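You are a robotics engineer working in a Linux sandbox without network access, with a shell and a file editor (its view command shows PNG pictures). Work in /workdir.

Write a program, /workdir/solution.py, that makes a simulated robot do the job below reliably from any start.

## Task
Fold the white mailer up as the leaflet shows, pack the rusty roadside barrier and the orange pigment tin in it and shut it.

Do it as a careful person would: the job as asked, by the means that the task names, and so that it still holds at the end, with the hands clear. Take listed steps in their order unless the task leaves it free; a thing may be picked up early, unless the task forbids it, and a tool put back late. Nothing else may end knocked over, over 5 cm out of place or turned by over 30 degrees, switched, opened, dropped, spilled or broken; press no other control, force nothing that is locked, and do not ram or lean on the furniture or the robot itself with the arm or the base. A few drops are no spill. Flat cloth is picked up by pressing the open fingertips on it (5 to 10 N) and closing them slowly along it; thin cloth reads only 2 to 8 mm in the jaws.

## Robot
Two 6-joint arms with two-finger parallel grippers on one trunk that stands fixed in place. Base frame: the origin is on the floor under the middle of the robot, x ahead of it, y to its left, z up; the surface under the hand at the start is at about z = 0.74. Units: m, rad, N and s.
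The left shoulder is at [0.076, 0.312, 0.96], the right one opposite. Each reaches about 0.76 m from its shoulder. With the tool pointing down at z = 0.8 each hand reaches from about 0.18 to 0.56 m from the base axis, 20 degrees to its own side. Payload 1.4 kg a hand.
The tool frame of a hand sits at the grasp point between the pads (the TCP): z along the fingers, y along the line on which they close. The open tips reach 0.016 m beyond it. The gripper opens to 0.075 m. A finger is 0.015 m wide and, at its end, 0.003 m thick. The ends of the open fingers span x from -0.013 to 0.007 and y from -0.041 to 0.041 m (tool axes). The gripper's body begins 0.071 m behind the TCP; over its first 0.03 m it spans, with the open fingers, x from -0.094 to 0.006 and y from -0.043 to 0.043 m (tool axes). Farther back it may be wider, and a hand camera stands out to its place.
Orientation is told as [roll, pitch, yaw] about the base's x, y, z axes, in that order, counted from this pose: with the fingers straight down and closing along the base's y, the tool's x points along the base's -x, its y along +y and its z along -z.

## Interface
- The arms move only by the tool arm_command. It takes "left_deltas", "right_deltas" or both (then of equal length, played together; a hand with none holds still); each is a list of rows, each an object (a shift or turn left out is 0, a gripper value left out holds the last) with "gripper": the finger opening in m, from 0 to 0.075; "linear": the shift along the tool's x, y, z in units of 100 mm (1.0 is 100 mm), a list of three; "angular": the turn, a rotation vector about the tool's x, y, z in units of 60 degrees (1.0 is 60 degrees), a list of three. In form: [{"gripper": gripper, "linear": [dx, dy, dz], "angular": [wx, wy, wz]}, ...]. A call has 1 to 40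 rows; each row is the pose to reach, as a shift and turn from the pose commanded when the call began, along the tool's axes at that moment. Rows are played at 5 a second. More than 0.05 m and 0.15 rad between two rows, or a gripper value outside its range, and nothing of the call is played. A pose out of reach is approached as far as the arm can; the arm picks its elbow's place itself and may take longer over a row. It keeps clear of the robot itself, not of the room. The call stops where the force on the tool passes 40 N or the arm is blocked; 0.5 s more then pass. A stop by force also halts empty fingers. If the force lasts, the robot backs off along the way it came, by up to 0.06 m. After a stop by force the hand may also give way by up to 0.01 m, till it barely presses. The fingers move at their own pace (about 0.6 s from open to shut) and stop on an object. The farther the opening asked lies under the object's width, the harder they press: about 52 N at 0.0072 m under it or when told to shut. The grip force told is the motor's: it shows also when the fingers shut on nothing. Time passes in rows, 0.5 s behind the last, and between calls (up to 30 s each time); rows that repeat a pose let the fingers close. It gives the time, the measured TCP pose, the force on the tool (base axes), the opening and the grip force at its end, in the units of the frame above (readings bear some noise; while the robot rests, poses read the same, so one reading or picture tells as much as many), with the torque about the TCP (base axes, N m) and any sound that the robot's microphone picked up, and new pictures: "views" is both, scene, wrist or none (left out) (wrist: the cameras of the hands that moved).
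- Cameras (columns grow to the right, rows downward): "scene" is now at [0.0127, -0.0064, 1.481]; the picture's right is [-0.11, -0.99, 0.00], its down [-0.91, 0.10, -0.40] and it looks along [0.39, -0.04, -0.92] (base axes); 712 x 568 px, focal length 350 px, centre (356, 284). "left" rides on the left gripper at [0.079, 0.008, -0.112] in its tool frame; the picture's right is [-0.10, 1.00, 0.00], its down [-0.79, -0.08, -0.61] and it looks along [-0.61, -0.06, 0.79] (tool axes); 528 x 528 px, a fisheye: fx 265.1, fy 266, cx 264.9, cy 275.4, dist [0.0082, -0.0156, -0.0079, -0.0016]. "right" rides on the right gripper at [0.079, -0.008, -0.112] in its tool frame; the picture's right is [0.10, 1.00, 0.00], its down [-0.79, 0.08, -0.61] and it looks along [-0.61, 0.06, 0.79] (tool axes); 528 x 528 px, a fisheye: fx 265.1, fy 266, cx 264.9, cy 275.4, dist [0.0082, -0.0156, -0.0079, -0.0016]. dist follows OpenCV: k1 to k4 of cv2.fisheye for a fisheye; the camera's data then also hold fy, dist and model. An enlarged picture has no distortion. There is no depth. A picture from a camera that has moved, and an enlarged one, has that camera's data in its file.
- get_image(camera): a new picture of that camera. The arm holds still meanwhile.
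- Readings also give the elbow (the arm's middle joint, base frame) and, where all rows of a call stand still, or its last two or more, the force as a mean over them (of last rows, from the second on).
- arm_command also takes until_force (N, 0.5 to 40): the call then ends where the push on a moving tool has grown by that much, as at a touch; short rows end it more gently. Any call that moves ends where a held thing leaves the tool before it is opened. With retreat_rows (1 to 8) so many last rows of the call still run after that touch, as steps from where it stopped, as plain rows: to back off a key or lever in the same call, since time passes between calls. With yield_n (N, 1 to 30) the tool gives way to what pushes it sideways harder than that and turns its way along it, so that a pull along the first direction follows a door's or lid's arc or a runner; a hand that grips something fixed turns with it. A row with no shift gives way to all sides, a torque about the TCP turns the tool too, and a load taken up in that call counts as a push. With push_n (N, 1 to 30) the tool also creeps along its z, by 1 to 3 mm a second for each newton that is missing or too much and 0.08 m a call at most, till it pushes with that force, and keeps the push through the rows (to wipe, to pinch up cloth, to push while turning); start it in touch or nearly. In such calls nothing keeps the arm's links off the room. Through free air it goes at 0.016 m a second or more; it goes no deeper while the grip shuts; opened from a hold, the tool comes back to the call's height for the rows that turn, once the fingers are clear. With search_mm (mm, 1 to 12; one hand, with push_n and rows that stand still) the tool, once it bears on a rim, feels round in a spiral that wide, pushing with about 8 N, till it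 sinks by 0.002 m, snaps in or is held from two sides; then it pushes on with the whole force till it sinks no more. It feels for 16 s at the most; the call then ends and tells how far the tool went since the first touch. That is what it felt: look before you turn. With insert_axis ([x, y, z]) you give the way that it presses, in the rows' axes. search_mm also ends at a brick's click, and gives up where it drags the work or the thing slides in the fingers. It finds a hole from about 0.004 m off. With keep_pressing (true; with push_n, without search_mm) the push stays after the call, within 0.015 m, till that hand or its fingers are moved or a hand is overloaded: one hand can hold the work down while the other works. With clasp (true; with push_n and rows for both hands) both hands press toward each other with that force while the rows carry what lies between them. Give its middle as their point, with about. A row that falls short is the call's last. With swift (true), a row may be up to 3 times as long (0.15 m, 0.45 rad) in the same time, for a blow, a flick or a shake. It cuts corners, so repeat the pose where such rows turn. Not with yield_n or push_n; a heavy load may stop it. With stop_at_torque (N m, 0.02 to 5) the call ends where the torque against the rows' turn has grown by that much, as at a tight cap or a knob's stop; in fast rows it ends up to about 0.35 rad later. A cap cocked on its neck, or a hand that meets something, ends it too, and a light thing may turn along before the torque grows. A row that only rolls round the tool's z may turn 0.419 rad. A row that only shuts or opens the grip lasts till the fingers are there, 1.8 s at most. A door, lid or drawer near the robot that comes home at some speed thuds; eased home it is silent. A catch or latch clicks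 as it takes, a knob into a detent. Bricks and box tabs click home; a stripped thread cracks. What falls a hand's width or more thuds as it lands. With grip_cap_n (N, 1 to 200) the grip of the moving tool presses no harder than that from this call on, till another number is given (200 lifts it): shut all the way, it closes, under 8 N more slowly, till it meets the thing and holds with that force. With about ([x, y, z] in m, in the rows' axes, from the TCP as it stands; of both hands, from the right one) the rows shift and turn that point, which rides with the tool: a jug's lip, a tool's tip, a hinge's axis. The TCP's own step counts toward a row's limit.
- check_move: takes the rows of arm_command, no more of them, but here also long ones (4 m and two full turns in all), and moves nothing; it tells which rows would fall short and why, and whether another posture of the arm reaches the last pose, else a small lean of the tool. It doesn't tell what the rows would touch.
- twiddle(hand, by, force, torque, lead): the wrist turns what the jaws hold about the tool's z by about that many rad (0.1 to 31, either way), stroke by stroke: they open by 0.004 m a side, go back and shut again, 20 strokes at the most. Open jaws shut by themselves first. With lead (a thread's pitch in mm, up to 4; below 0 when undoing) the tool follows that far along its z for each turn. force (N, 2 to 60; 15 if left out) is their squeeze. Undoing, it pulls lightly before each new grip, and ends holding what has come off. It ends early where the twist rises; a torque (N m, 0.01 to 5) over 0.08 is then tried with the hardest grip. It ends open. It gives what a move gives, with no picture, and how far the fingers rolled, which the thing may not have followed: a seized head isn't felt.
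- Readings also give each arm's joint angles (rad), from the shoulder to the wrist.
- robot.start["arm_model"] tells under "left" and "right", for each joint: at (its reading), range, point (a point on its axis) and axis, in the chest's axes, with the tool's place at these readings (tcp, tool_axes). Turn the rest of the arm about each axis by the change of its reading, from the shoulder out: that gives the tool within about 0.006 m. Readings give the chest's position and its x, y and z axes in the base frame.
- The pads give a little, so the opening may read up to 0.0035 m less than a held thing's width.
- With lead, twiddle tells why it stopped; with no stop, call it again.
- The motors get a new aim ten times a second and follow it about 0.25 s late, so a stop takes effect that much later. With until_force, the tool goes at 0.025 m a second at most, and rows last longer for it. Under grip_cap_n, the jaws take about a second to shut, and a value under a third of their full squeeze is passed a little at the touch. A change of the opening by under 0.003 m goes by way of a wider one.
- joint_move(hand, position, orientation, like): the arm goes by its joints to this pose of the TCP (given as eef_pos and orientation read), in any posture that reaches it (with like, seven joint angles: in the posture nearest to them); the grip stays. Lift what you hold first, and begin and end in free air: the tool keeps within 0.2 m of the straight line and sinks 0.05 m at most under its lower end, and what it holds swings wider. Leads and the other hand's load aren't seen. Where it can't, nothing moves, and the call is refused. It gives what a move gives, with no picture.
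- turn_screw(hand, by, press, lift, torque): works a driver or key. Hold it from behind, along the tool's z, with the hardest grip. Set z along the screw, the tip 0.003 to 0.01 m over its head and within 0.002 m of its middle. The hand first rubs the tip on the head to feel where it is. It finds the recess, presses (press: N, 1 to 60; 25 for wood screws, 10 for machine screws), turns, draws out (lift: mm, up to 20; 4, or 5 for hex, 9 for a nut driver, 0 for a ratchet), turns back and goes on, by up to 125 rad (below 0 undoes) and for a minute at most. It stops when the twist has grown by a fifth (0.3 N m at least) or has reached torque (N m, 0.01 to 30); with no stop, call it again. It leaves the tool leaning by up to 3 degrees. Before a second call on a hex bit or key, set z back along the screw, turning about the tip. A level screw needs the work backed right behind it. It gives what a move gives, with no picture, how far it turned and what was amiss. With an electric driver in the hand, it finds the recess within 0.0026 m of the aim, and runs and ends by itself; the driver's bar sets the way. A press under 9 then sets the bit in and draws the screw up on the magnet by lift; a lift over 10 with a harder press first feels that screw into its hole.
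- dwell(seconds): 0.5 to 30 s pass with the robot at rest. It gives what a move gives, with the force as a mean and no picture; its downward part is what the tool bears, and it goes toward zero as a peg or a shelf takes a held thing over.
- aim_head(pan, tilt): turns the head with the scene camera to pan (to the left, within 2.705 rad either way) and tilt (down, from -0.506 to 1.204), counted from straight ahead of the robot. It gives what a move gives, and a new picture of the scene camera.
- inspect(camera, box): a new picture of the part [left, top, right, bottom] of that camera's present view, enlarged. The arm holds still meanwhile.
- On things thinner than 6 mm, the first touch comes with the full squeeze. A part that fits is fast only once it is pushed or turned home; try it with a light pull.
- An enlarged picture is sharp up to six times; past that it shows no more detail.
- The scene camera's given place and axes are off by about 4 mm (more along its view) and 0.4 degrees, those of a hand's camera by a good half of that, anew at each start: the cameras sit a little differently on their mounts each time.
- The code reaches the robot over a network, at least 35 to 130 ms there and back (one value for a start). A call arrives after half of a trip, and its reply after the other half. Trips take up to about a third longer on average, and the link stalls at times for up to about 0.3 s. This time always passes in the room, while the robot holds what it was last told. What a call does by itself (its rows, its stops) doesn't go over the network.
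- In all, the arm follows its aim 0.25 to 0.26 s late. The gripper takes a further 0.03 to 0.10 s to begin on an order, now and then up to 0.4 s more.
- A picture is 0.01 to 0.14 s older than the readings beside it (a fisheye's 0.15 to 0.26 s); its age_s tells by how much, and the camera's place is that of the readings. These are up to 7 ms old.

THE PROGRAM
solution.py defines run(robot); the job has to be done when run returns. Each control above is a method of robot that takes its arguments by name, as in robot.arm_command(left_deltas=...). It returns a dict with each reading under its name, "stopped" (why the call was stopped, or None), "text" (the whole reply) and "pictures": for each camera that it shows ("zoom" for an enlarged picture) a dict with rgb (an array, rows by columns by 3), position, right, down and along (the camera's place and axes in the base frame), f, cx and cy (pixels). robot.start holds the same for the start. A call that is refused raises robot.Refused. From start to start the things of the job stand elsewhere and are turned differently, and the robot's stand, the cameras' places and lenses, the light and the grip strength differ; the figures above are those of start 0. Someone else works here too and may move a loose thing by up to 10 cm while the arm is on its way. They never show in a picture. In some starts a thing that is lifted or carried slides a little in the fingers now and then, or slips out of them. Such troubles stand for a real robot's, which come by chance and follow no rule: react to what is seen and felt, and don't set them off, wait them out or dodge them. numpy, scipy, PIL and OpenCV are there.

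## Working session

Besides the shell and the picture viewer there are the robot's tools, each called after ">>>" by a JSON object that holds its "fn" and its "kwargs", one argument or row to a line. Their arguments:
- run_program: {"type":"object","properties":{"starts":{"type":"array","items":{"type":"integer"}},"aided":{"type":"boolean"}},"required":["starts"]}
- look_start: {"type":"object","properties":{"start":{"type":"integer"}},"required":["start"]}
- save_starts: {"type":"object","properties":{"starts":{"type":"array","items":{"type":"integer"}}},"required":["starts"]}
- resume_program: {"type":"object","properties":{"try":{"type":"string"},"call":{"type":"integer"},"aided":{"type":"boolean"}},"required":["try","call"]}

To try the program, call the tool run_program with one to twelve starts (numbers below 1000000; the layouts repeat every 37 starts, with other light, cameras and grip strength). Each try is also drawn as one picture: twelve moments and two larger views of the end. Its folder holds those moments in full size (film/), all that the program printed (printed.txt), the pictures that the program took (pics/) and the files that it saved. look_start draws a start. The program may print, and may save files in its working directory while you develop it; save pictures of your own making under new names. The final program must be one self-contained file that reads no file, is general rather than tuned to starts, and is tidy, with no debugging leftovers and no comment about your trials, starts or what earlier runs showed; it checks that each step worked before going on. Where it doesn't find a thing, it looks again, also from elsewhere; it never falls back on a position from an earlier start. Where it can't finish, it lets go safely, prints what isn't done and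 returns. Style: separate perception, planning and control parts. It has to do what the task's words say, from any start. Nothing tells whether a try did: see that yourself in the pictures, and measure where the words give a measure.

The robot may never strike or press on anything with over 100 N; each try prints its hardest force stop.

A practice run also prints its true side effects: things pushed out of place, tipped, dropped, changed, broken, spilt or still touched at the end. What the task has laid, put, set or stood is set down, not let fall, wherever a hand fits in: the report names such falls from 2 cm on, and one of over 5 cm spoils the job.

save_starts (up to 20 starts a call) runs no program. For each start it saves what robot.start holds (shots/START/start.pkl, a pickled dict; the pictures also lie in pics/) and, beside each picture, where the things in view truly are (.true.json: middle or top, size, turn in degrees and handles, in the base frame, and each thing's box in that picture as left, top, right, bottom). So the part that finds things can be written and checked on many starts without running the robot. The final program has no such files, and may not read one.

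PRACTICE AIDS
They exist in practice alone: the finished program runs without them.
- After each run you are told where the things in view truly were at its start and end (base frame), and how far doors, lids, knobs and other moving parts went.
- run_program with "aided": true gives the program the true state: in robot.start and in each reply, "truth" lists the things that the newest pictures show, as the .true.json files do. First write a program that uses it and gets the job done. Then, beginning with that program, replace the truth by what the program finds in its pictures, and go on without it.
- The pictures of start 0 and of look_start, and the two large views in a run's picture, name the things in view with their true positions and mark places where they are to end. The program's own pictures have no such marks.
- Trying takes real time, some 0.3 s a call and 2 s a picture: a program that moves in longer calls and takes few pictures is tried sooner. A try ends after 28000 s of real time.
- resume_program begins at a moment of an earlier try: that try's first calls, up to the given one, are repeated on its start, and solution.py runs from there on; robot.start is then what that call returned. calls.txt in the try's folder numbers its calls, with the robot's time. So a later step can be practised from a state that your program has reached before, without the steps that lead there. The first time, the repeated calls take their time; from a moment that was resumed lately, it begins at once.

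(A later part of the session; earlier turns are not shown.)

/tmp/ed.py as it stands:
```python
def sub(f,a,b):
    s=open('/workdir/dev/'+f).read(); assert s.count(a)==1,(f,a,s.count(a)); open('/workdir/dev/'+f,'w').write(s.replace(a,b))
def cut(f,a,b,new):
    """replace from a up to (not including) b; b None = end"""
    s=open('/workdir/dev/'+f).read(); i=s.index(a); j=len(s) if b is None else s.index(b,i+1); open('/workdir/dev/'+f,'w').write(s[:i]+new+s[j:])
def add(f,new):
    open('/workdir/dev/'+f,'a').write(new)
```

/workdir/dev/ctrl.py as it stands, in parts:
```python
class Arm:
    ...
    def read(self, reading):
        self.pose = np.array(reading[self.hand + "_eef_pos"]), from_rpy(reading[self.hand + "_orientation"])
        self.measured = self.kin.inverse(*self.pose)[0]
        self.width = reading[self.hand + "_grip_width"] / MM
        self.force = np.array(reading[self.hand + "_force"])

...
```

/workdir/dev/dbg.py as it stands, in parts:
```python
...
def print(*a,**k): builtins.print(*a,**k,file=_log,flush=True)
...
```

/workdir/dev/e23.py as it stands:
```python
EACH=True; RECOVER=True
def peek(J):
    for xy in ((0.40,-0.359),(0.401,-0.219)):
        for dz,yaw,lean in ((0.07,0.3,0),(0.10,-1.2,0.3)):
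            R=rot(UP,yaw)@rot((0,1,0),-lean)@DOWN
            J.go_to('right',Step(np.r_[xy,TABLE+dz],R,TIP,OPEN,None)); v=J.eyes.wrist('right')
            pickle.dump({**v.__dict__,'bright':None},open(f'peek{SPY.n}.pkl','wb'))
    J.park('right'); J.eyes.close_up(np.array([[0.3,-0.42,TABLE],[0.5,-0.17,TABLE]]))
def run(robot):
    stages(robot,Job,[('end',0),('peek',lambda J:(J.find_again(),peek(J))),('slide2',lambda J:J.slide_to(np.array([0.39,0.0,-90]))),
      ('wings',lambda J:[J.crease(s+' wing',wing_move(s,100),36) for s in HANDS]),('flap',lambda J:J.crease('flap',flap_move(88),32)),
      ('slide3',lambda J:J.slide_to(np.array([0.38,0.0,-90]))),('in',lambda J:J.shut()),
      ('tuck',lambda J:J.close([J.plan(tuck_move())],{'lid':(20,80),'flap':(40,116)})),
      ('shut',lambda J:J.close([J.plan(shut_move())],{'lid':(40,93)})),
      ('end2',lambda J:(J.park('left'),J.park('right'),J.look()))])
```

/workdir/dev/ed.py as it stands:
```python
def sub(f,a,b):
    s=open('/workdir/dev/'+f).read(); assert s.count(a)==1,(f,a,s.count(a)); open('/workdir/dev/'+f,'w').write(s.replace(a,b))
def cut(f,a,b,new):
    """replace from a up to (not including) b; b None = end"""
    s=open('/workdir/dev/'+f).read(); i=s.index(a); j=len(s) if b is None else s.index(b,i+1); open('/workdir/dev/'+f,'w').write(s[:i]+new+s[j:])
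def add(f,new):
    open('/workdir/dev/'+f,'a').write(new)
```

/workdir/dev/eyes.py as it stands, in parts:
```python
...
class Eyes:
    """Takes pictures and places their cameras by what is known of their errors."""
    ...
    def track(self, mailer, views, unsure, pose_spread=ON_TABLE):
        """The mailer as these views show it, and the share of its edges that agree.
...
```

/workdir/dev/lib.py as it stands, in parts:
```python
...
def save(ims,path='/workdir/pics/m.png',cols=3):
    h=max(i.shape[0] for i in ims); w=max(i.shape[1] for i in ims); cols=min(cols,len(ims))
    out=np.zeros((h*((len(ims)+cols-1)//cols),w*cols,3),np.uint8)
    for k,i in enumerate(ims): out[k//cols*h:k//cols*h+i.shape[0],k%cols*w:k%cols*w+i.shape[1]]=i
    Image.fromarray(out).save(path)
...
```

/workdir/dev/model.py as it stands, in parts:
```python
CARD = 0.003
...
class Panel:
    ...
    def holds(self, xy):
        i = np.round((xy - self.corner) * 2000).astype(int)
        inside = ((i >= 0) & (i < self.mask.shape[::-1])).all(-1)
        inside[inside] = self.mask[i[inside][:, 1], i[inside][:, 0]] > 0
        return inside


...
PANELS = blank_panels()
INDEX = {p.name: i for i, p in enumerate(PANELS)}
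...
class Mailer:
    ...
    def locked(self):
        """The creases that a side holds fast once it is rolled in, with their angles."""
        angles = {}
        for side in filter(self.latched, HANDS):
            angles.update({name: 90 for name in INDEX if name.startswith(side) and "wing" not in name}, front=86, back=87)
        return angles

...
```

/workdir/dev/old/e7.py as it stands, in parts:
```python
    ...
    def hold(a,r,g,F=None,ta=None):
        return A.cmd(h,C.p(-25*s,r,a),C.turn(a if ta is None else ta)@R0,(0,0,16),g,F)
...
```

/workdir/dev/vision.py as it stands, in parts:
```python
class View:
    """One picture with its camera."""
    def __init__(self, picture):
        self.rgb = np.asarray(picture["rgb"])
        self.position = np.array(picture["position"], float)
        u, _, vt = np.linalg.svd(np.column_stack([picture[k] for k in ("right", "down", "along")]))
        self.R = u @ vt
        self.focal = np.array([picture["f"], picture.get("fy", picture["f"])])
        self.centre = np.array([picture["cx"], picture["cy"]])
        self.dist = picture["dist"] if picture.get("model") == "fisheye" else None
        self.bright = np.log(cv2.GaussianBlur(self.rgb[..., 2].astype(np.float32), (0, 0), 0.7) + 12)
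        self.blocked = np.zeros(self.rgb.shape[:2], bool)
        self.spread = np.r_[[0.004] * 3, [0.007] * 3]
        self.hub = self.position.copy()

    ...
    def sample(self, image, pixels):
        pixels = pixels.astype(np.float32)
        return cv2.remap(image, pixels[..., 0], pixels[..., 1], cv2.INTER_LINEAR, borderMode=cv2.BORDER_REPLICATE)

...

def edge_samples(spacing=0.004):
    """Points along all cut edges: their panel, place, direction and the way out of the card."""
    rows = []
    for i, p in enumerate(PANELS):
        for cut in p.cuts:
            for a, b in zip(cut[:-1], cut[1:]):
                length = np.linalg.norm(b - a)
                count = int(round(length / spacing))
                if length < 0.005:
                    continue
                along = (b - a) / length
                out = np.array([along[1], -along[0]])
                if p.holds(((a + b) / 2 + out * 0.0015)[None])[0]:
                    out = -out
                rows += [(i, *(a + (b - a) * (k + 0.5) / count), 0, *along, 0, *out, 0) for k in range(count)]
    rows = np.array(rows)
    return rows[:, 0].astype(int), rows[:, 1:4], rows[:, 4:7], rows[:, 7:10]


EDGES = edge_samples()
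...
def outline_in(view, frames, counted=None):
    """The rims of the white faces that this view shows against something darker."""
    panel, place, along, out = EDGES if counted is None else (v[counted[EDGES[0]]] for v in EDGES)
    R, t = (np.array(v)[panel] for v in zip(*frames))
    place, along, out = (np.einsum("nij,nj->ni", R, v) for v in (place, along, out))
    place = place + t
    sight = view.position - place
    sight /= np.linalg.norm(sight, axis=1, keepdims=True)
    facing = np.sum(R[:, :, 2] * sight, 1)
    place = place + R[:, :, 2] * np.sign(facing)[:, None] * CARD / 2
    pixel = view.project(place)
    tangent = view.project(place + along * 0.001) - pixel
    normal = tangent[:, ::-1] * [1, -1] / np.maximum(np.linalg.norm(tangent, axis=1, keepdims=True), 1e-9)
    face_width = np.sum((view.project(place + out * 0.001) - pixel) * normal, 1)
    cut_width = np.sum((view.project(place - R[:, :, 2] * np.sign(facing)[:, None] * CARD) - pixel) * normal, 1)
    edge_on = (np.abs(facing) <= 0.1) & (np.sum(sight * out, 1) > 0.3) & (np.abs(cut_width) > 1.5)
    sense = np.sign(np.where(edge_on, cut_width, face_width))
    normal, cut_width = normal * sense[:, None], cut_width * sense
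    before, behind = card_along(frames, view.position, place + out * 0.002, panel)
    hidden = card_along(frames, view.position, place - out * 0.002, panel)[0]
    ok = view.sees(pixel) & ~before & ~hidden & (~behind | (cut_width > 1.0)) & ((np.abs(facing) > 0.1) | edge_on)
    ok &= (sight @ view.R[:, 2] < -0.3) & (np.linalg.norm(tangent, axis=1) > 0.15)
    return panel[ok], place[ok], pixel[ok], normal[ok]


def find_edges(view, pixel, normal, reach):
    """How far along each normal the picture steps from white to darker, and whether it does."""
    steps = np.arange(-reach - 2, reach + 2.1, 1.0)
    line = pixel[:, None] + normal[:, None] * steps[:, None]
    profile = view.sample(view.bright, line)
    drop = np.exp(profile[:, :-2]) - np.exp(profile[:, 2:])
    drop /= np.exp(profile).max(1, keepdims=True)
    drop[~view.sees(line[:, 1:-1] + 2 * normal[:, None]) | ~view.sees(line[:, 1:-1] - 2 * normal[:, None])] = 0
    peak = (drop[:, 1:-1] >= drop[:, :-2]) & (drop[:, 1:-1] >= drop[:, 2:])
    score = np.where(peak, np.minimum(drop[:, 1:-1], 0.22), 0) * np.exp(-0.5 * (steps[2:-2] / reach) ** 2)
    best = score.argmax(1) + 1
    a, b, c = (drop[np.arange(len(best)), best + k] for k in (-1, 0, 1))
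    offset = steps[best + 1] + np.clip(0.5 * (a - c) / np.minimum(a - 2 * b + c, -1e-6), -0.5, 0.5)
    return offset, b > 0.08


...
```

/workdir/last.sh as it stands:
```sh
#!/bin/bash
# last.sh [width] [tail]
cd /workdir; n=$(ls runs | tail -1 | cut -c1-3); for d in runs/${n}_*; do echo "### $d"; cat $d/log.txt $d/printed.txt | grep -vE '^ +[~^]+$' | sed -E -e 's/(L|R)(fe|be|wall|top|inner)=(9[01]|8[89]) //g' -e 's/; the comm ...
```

```bash
cd /workdir && ./last.sh 200 120
```

```text
### runs/051_start2
>> slide3
  plan(1) the front L 0.0 along=-0 out=29 pitch=-0 flip=0
  [502] look 73/163 front=86 back=87 flap=42 Lwing=46 Rwing=43 @423,16,-98 | true: lid=1 Rtop=78 Rinner=102 420,20,-97
  !! ASTRAY File "solution.py", line 1645, in look
  [506] look 162/180 front=86 back=87 flap=42 Lwing=47 Rwing=43 @424,16,-98 | true:  420,20,-97
  plan(1) the front L 0.0 along=0 out=29 pitch=-0 flip=0
  [509] look 67/166 front=86 back=87 lid=-4 flap=42 Lwing=47 Rwing=43 @423,16,-98 | true: lid=1 Rtop=78 Rinner=102 420,20,-97
  !! ASTRAY File "solution.py", line 1645, in look
  [512] look 164/181 front=86 back=87 flap=42 Lwing=47 Rwing=43 @424,16,-98 | true:  420,20,-97
  plan(1) the front L 0.0 along=-1 out=32 pitch=-1 flip=0
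  [515] look 69/165 front=86 back=87 lid=-4 flap=42 Lwing=47 Rwing=43 @423,16,-98 | true: lid=1 Rtop=78 Rinner=102 420,20,-97
  !! ASTRAY File "solution.py", line 1645, in look
  [518] look 163/181 front=86 back=87 flap=42 Lwing=47 Rwing=43 @424,16,-98 | true:  420,20,-97
  plan(1) the front L 0.0 along=0 out=32 pitch=-0 flip=1
  [521] look 82/170 front=86 back=87 flap=42 Lwing=47 Rwing=42 @423,16,-98 | true: Rtop=78 Rinner=102 420,20,-97
  [523] gripped L tip[-4, -62, 32] err[-4, 2, -2] w=2.2 F[0, -1, 1] | front=88 back=84 flap=42 Ltop=87 Linner=92 Lwing=47 Rtop=78 Rinner=102 Rwing=43 @423,20,-97 z3 tilt2
  [524] led L tip[3, -66, 33] err[-5, 6, -1] w=2.2 F[-2, -1, 0] |  @419,20,-94
  [525] led L tip[13, -84, 33] err[-4, 6, -1] w=2.2 F[2, 3, 0] |  @400,15,-91
  [526] led L tip[22, -93, 34] err[-4, 5, 0] w=1.9 F[-3, -2, 0] |  @391,8,-90
  [527] led L tip[26, -99, 34] err[-4, 5, 0] w=1.9 F[7, 6, -2] |  @384,5,-89 z4 tilt3
  [530] look 45/117 front=86 back=87 flap=42 Lwing=46 Rwing=43 @385,-10,-90 | true: Rtop=78 Rinner=102 382,6,-89
  !! ASTRAY File "solution.py", line 1645, in look
  [533] look 151/176 front=86 back=87 flap=41 Lwing=46 Rwing=43 @386,2,-89 | true:  382,6,-89
== slide3 call 533 t=1194 real=317
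>> in
  plan(2) the left wing L 9.4 along=-12 pitch=80 last_pitch=20 flip=-1
  plan(0) the right wing R 10.3 along=-12 pitch=81 last_pitch=20 flip=1
  [538] look 456/531 front=86 back=87 flap=41 Lwing=46 Rwing=43 @386,2,-89 | true: Rtop=78 Rinner=102 382,6,-89
  [539] reach L tip[-99, 76, 145] err[-3, 3, -1] w=52.4 F[-1, 3, 2] |  @382,6,-89
  [539] reach R tip[98, 79, 147] err[2, 4, 1] w=52.1 F[0, 5, 1] |  @382,6,-89
  [541] close L tip[-96, 72, 146] err[-2, 3, -1] w=49.4 F[1, 2, 0] |  @382,6,-89
  [541] close R tip[96, 74, 148] err[2, 4, 1] w=50.0 F[0, 4, 1] |  @382,6,-89
  [542] close L tip[-87, 64, 149] err[2, 0, 2] w=45.6 F[-1, 5, -1] |  @359,7,-89
  [542] close R tip[85, 64, 151] err[-4, 0, 4] w=45.9 F[-1, 8, 0] |  @359,7,-89
  [543] close L tip[-78, 62, 155] err[5, 5, 7] w=38.6 F[1, 7, 0] | lid=2 Lwing=50 Rwing=46 @342,6,-89
  [543] close R tip[76, 63, 157] err[-6, 5, 9] w=38.9 F[0, 5, 0] |  @342,6,-89
  [544] close L tip[-77, 36, 147] err[6, -3, 4] w=38.6 F[2, 3, 1] | Lwing=47 Rwing=43 @320,6,-89
  [544] close R tip[76, 37, 151] err[-7, -2, 7] w=38.9 F[-1, 1, 1] |  @320,6,-89
  [545] close L tip[-78, 18, 136] err[4, -3, 2] w=38.6 F[0, -1, 3] |  @310,5,-89
  [545] close R tip[76, 19, 139] err[-5, -2, 4] w=38.9 F[0, 1, 2] |  @310,5,-89
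  [546] close L tip[-79, 5, 122] err[2, -2, 0] w=38.6 F[1, -4, 2] |  @304,5,-89
  [546] close R tip[76, 6, 125] err[-4, 0, 3] w=38.9 F[0, -1, 1] |  @304,5,-89
  [547] close L tip[-77, -5, 107] err[2, 0, 0] w=38.6 F[2, -3, 1] |  @298,5,-89
  [547] close R tip[76, -4, 110] err[-3, 1, 3] w=38.9 F[0, -2, 2] |  @298,5,-89
  [549] leave L tip[-134, 0, 134] err[-2, 4, 0] w=49.4 F[-1, 6, -2] |  @297,5,-89
  [549] leave R tip[132, 0, 136] err[0, 4, 2] w=48.9 F[-1, -1, -1] |  @297,5,-89
  [553] look 75/354 front=86 back=87 lid=26 flap=40 Lwing=81 Rwing=95 @395,-5,-89 | true: lid=2 Lwing=47 Rtop=78 Rinner=102 Rwing=43 297,5,-89
Traceback (most recent call last):
  File "solution.py", line 2068, in stages
    print('>>',n); f(J); checkpoint(J,n)
  File "solution.py", line 2093, in <lambda>
    ('slide3',lambda J:J.slide_to(np.array([0.38,0.0,-90]))),('in',lambda J:J.shut()),
  File "solution.py", line 1971, in shut
    self.close([self.plan(wings_in_move(side)) for side in HANDS],
  File "solution.py", line 1839, in close
    self.look(*strokes, unsure=unsure)
  File "solution.py", line 1645, in look
    raise Astray
sol.Astray

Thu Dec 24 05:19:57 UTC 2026
```

View /workdir/pics/m.png

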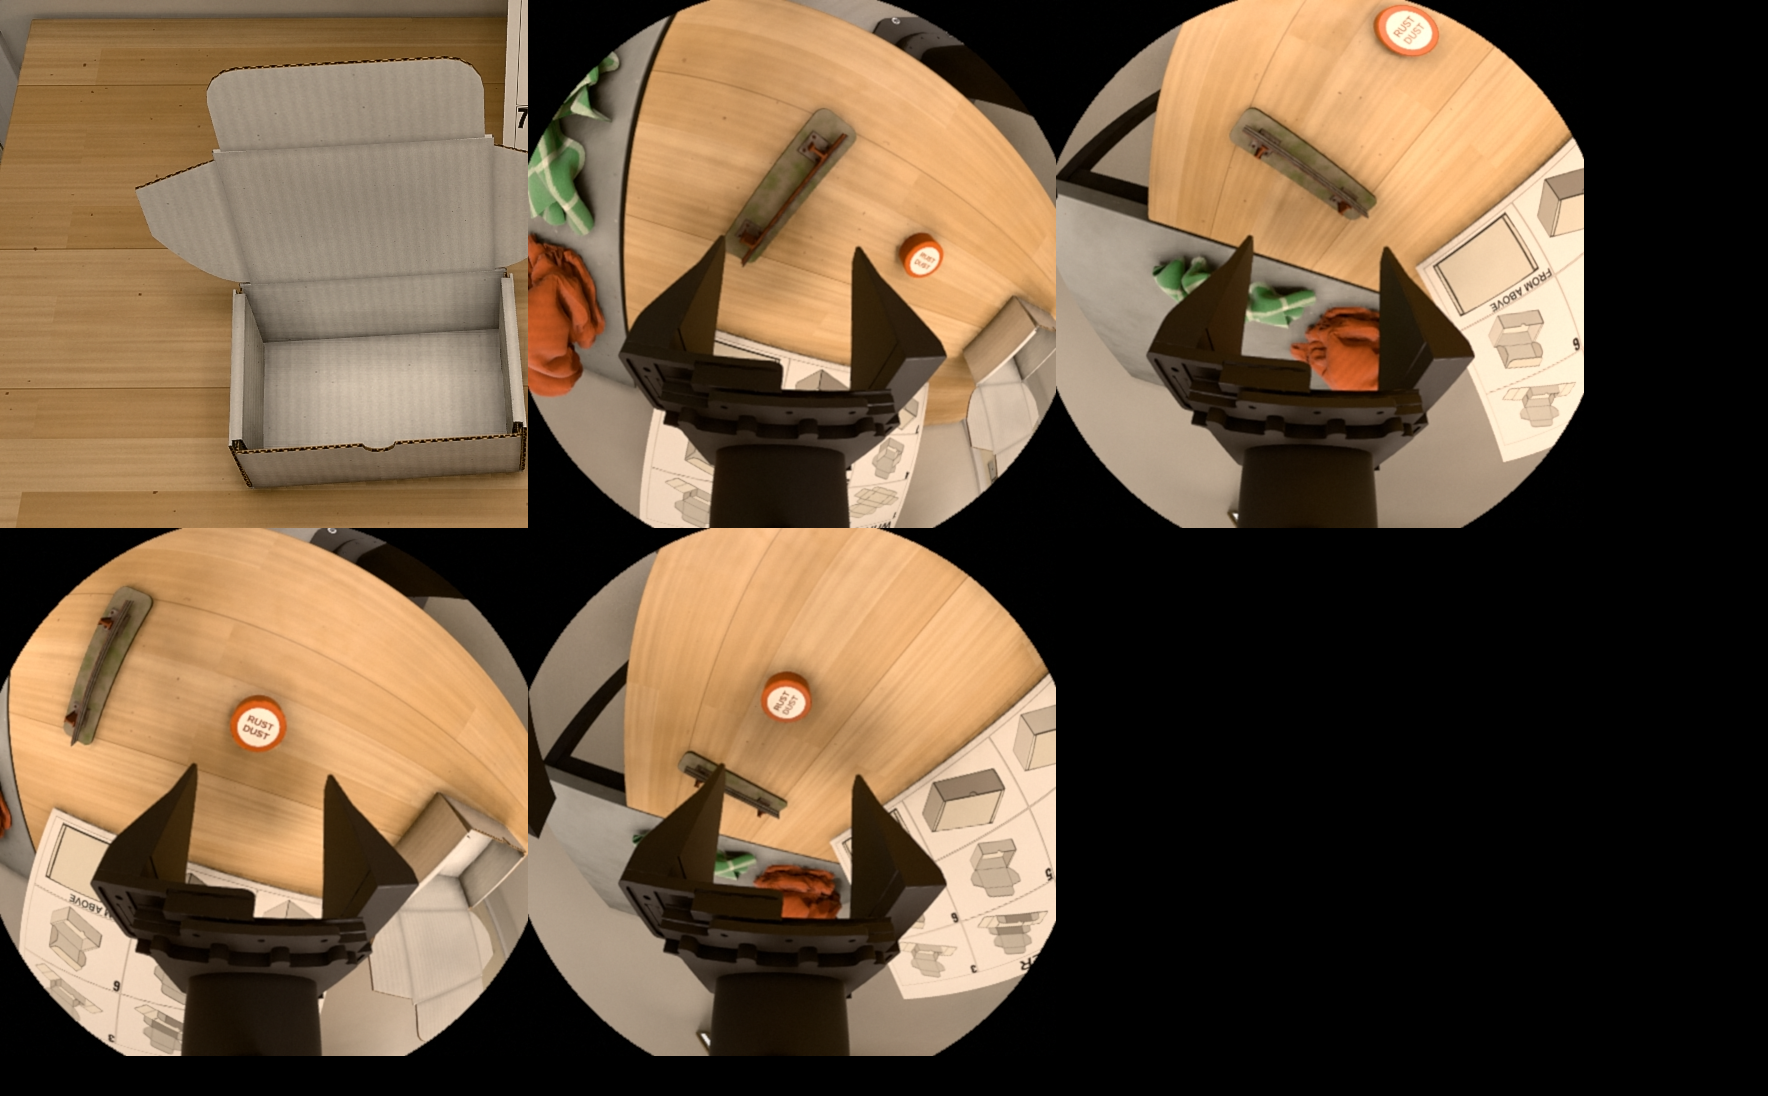

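```bash
cd /workdir
python3 -c "
from PIL import Image
a=Image.open('runs/051_start2/ov502.jpg'); b=Image.open('runs/051_start2/ov530.jpg')
im=Image.new('RGB',(a.width,a.height*2)); im.paste(a,(0,0)); im.paste(b,(0,a.height)); im.save('pics/m.png')"
```

```text
(no output)
```

View /workdir/pics/m.png

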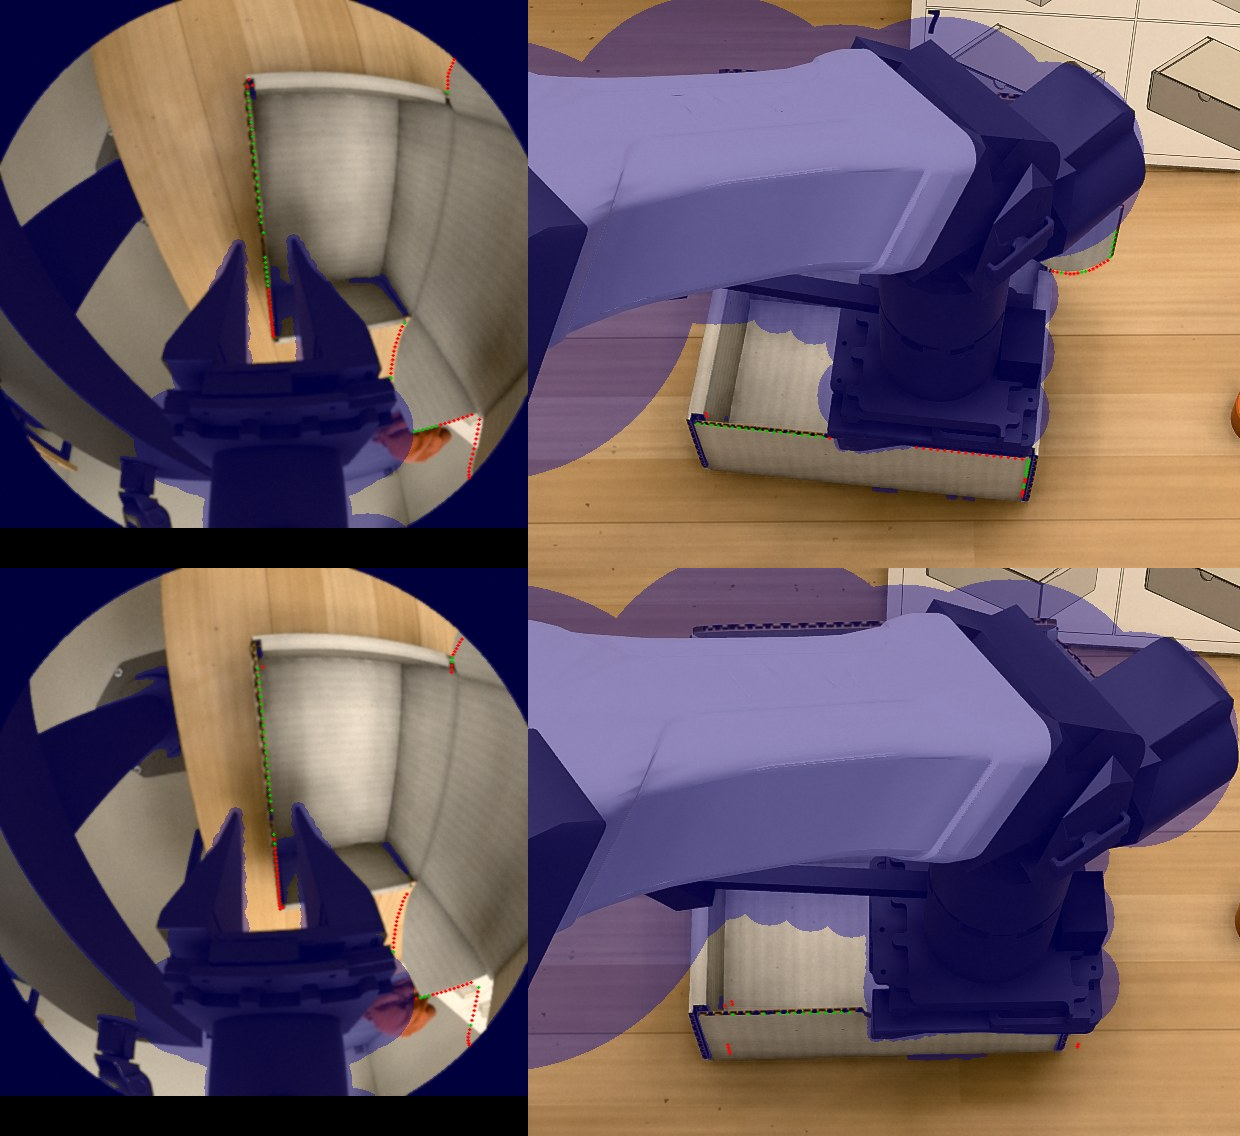

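```bash
cd /workdir && cat > dev/evl.py <<'E'
"""replay saved looks: evl.py glob [-v]"""
import sys,os,glob,pickle,types,time
os.environ['PARTS']='core model vision plan eyes'
exec(open('/workdir/dev/lib.py').read())
m_=types.ModuleType('sol'); sys.modules['sol']=m_; m_.Mailer=Mailer
def load(f):
    m,vs,aa,tr=pickle.load(open(f,'rb')); views=[]
    for d in vs:
        v=View(dict(rgb=d['rgb'],position=d['position'],right=d['R'][:,0],down=d['R'][:,1],along=d['R'][:,2],f=1,cx=0,cy=0))
        v.__dict__.update({k:x for k,x in d.items() if k in('focal','centre','dist','blocked','spread','hub')}); views.append(v)
    return m,views,aa,tr
if __name__=='__main__':
    fs=sorted(f for g in sys.argv[1].split(',') for f in glob.glob(f'/workdir/runs/{g}/look*.pkl')); R=[]; E=[]; t0=time.time()
    for f in fs:
        m,views,aa,tr=load(f); m2,ag,ex=Eyes.track(None,m,views,*aa); t=tr.get('white mailer inside top')
        err={k:m2[k]-tr[k] for k in INDEX if k in tr and k not in m2.locked()}
        d=(m2.origin[:2]-t['centre'][:2])*1000 if t else np.zeros(2)
        R.append((ag.sum()/max(ex.sum(),1),*d,ag.sum())); E+=list(err.values())
        if '-v' in sys.argv: print(f[14:17],f[-7:-4],f'{ag.sum():.0f}/{ex.sum():.0f} {R[-1][0]:.2f}',d.round(0),{k:round(v) for k,v in err.items() if abs(v)>4})
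    R=np.array(R); E=np.abs(E); print(len(fs),'ratio pct',np.percentile(R[:,0],[5,15,50]).round(2),'n',np.percentile(R[:,3],[5,50]),'pos',np.median(R[:,1:3],0).round(1),np.percentile(np.linalg.norm(R[:,1:3]-np.median(R[:,1:3],0),axis=1),[50,90,97]).round(1),'ang',np.percentile(E,[50,90,97]).round(1),(E>8).sum(),f'{(time.time()-t0)/len(fs):.2f}s')
E
python3 dev/evl.py '03[7-9]*,04[0-7]*' & python3 dev/evl.py '048*,05*'; wait
cp dev/vision.py /tmp/vision_old.py
cat > /tmp/p.py <<'E'
from ed import *
sub('vision.py','''        self.bright = np.log(cv2.GaussianBlur(self.rgb[..., 2].astype(np.float32), (0, 0), 0.7) + 12)
''','''        smooth = cv2.GaussianBlur(self.rgb.astype(np.float32), (0, 0), 0.7) + 12
        self.tones = np.dstack([smooth[..., 2], np.log(smooth[..., 2] / smooth[..., 0])])
''')
cut('vision.py','    profile = view.sample(view.bright','    drop[~view','''    bright, neutral = np.moveaxis(view.sample(view.tones, line), -1, 0)
    drop = np.maximum((bright[:, :-2] - bright[:, 2:]) / bright.max(1, keepdims=True),
                      0.7 * (neutral[:, :-2] - neutral[:, 2:]))
''')
sub('vision.py','steps from white to darker, and','steps from white to darker or browner, and')
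cut('vision.py','def edge_samples','EDGES = ','''def edge_samples():
    """Points along all cut edges and folds: their panel, place, direction, way out of the card, and if it is cut."""
    rows = []
    for i, p in enumerate(PANELS):
        for cut in p.cuts:
            for a, b in zip(cut[:-1], cut[1:]):
                length = np.linalg.norm(b - a)
                if length < 0.005:
                    continue
                along = (b - a) / length
                out = np.array([along[1], -along[0]])
                if p.holds(((a + b) / 2 + out * 0.0015)[None])[0]:
                    out = -out
                count = int(round(length / 0.004))
                rows += [(i, *(a + (b - a) * (k + 0.5) / count), 0, *along, 0, *out, 0, 1) for k in range(count)]
        if p.parent:
            half = np.ptp(p.outline @ p.axis[:2]) / 2
            for owner, out in ((i, -p.outward), (INDEX[p.parent], p.outward)):
                rows += [(owner, *(p.pivot + p.axis * d + out * CARD / 2), *p.axis, *out, 0)
                         for d in np.arange(0.006 - half, half - 0.005, 0.006)]
    rows = np.array(rows)
    return rows[:, 0].astype(int), rows[:, 1:4], rows[:, 4:7], rows[:, 7:10], rows[:, 10] > 0


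''')
sub('vision.py','panel, place, along, out = EDGES if','panel, place, along, out, cut = EDGES if')
sub('vision.py','edge_on = (np.abs(facing) <= 0.1) &','edge_on = cut & (np.abs(facing) <= 0.1) &')
sub('vision.py','(~behind | (cut_width > 1.0))','(~behind | (cut & (cut_width > 1.0)))')
E
PYTHONPATH=dev python3 /tmp/p.py; sed -i "s/{\*\*v.__dict__,'bright':None}/{**v.__dict__,'tones':None}/" dev/dbg.py dev/e23.py
python3 dev/evl.py '03[7-9]*,04[0-7]*' & python3 dev/evl.py '048*,05*' -v; wait
```

```text
26 ratio pct [0.26 0.41 0.77] n [ 50.5 163.5] pos [0. 0.] [0. 0. 0.] ang [ 2.2  4.9 26.5] 4 0.36s
135 ratio pct [0.14 0.26 0.82] n [ 54.1 247. ] pos [0. 0.] [0. 0. 0.] ang [ 0.8  4.2 14.4] 66 0.53s
048 377 413/531 0.78 [0. 0.] {'left back ear': 10}
048 381 523/687 0.76 [0. 0.] {'left top': -5, 'left inner': 4}
048 390 470/588 0.80 [0. 0.] {'left top': -6, 'left inner': 7}
048 393 451/599 0.75 [0. 0.] {'left top': -4}
048 432 254/354 0.72 [0. 0.] {}
048 438 58/288 0.20 [0. 0.] {}
050 440 266/287 0.93 [0. 0.] {}
050 453 148/216 0.69 [0. 0.] {'right wing': -4}
050 462 138/214 0.64 [0. 0.] {}
050 465 372/445 0.84 [0. 0.] {}
050 474 391/484 0.81 [0. 0.] {}
050 478 412/466 0.88 [0. 0.] {}
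050 487 414/509 0.81 [0. 0.] {}
050 490 389/412 0.94 [0. 0.] {}
050 498 392/442 0.89 [0. 0.] {}
051 502 164/235 0.70 [0. 0.] {'lid': -6}
051 506 238/258 0.92 [0. 0.] {}
051 509 153/229 0.67 [0. 0.] {'lid': -6}
051 512 241/259 0.93 [0. 0.] {}
051 515 156/226 0.69 [0. 0.] {'lid': -6}
051 518 241/259 0.93 [0. 0.] {}
051 521 167/231 0.72 [0. 0.] {'lid': -6}
051 530 104/177 0.59 [0. 0.] {'lid': -4}
051 533 230/251 0.92 [0. 0.] {}
051 538 627/732 0.86 [0. 0.] {}
051 553 83/513 0.16 [0. 0.] {'lid': 25, 'left wing': 36, 'right wing': 46}
26 ratio pct [0.3  0.66 0.79] n [ 88.25 247.5 ] pos [0. 0.] [0. 0. 0.] ang [ 2.1  5.8 26.8] 4 0.54s
135 ratio pct [0.13 0.25 0.84] n [ 52.4 276. ] pos [0. 0.] [0. 0. 0.] ang [ 0.7  4.1 14.5] 65 0.64s
```

```bash
cd /workdir; wc -l dev/*.py | tail -40
```

```text
    15 dev/e23.py
     7 dev/ed.py
    20 dev/evl.py
   145 dev/eyes.py
    24 dev/fake.py
   133 dev/job.py
    30 dev/lib.py
   163 dev/model.py
    12 dev/mont.py
   141 dev/moves.py
   251 dev/plan.py
   132 dev/skills.py
   240 dev/strokes.py
   118 dev/survey.py
    18 dev/t10.py
    28 dev/t11.py
     8 dev/t12.py
    15 dev/t13.py
    13 dev/t14.py
    22 dev/t15.py
    22 dev/t16.py
    10 dev/t17.py
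    27 dev/t18.py
     9 dev/t19.py
    28 dev/t20.py
    30 dev/t21.py
    42 dev/t22.py
    22 dev/t23.py
    14 dev/t24.py
    12 dev/t25.py
     7 dev/t26.py
    14 dev/t27.py
     8 dev/t9.py
    15 dev/top.py
     8 dev/undef.py
    20 dev/util.py
   226 dev/vision.py
    19 dev/why.py
   158 dev/work.py
  2832 total
```

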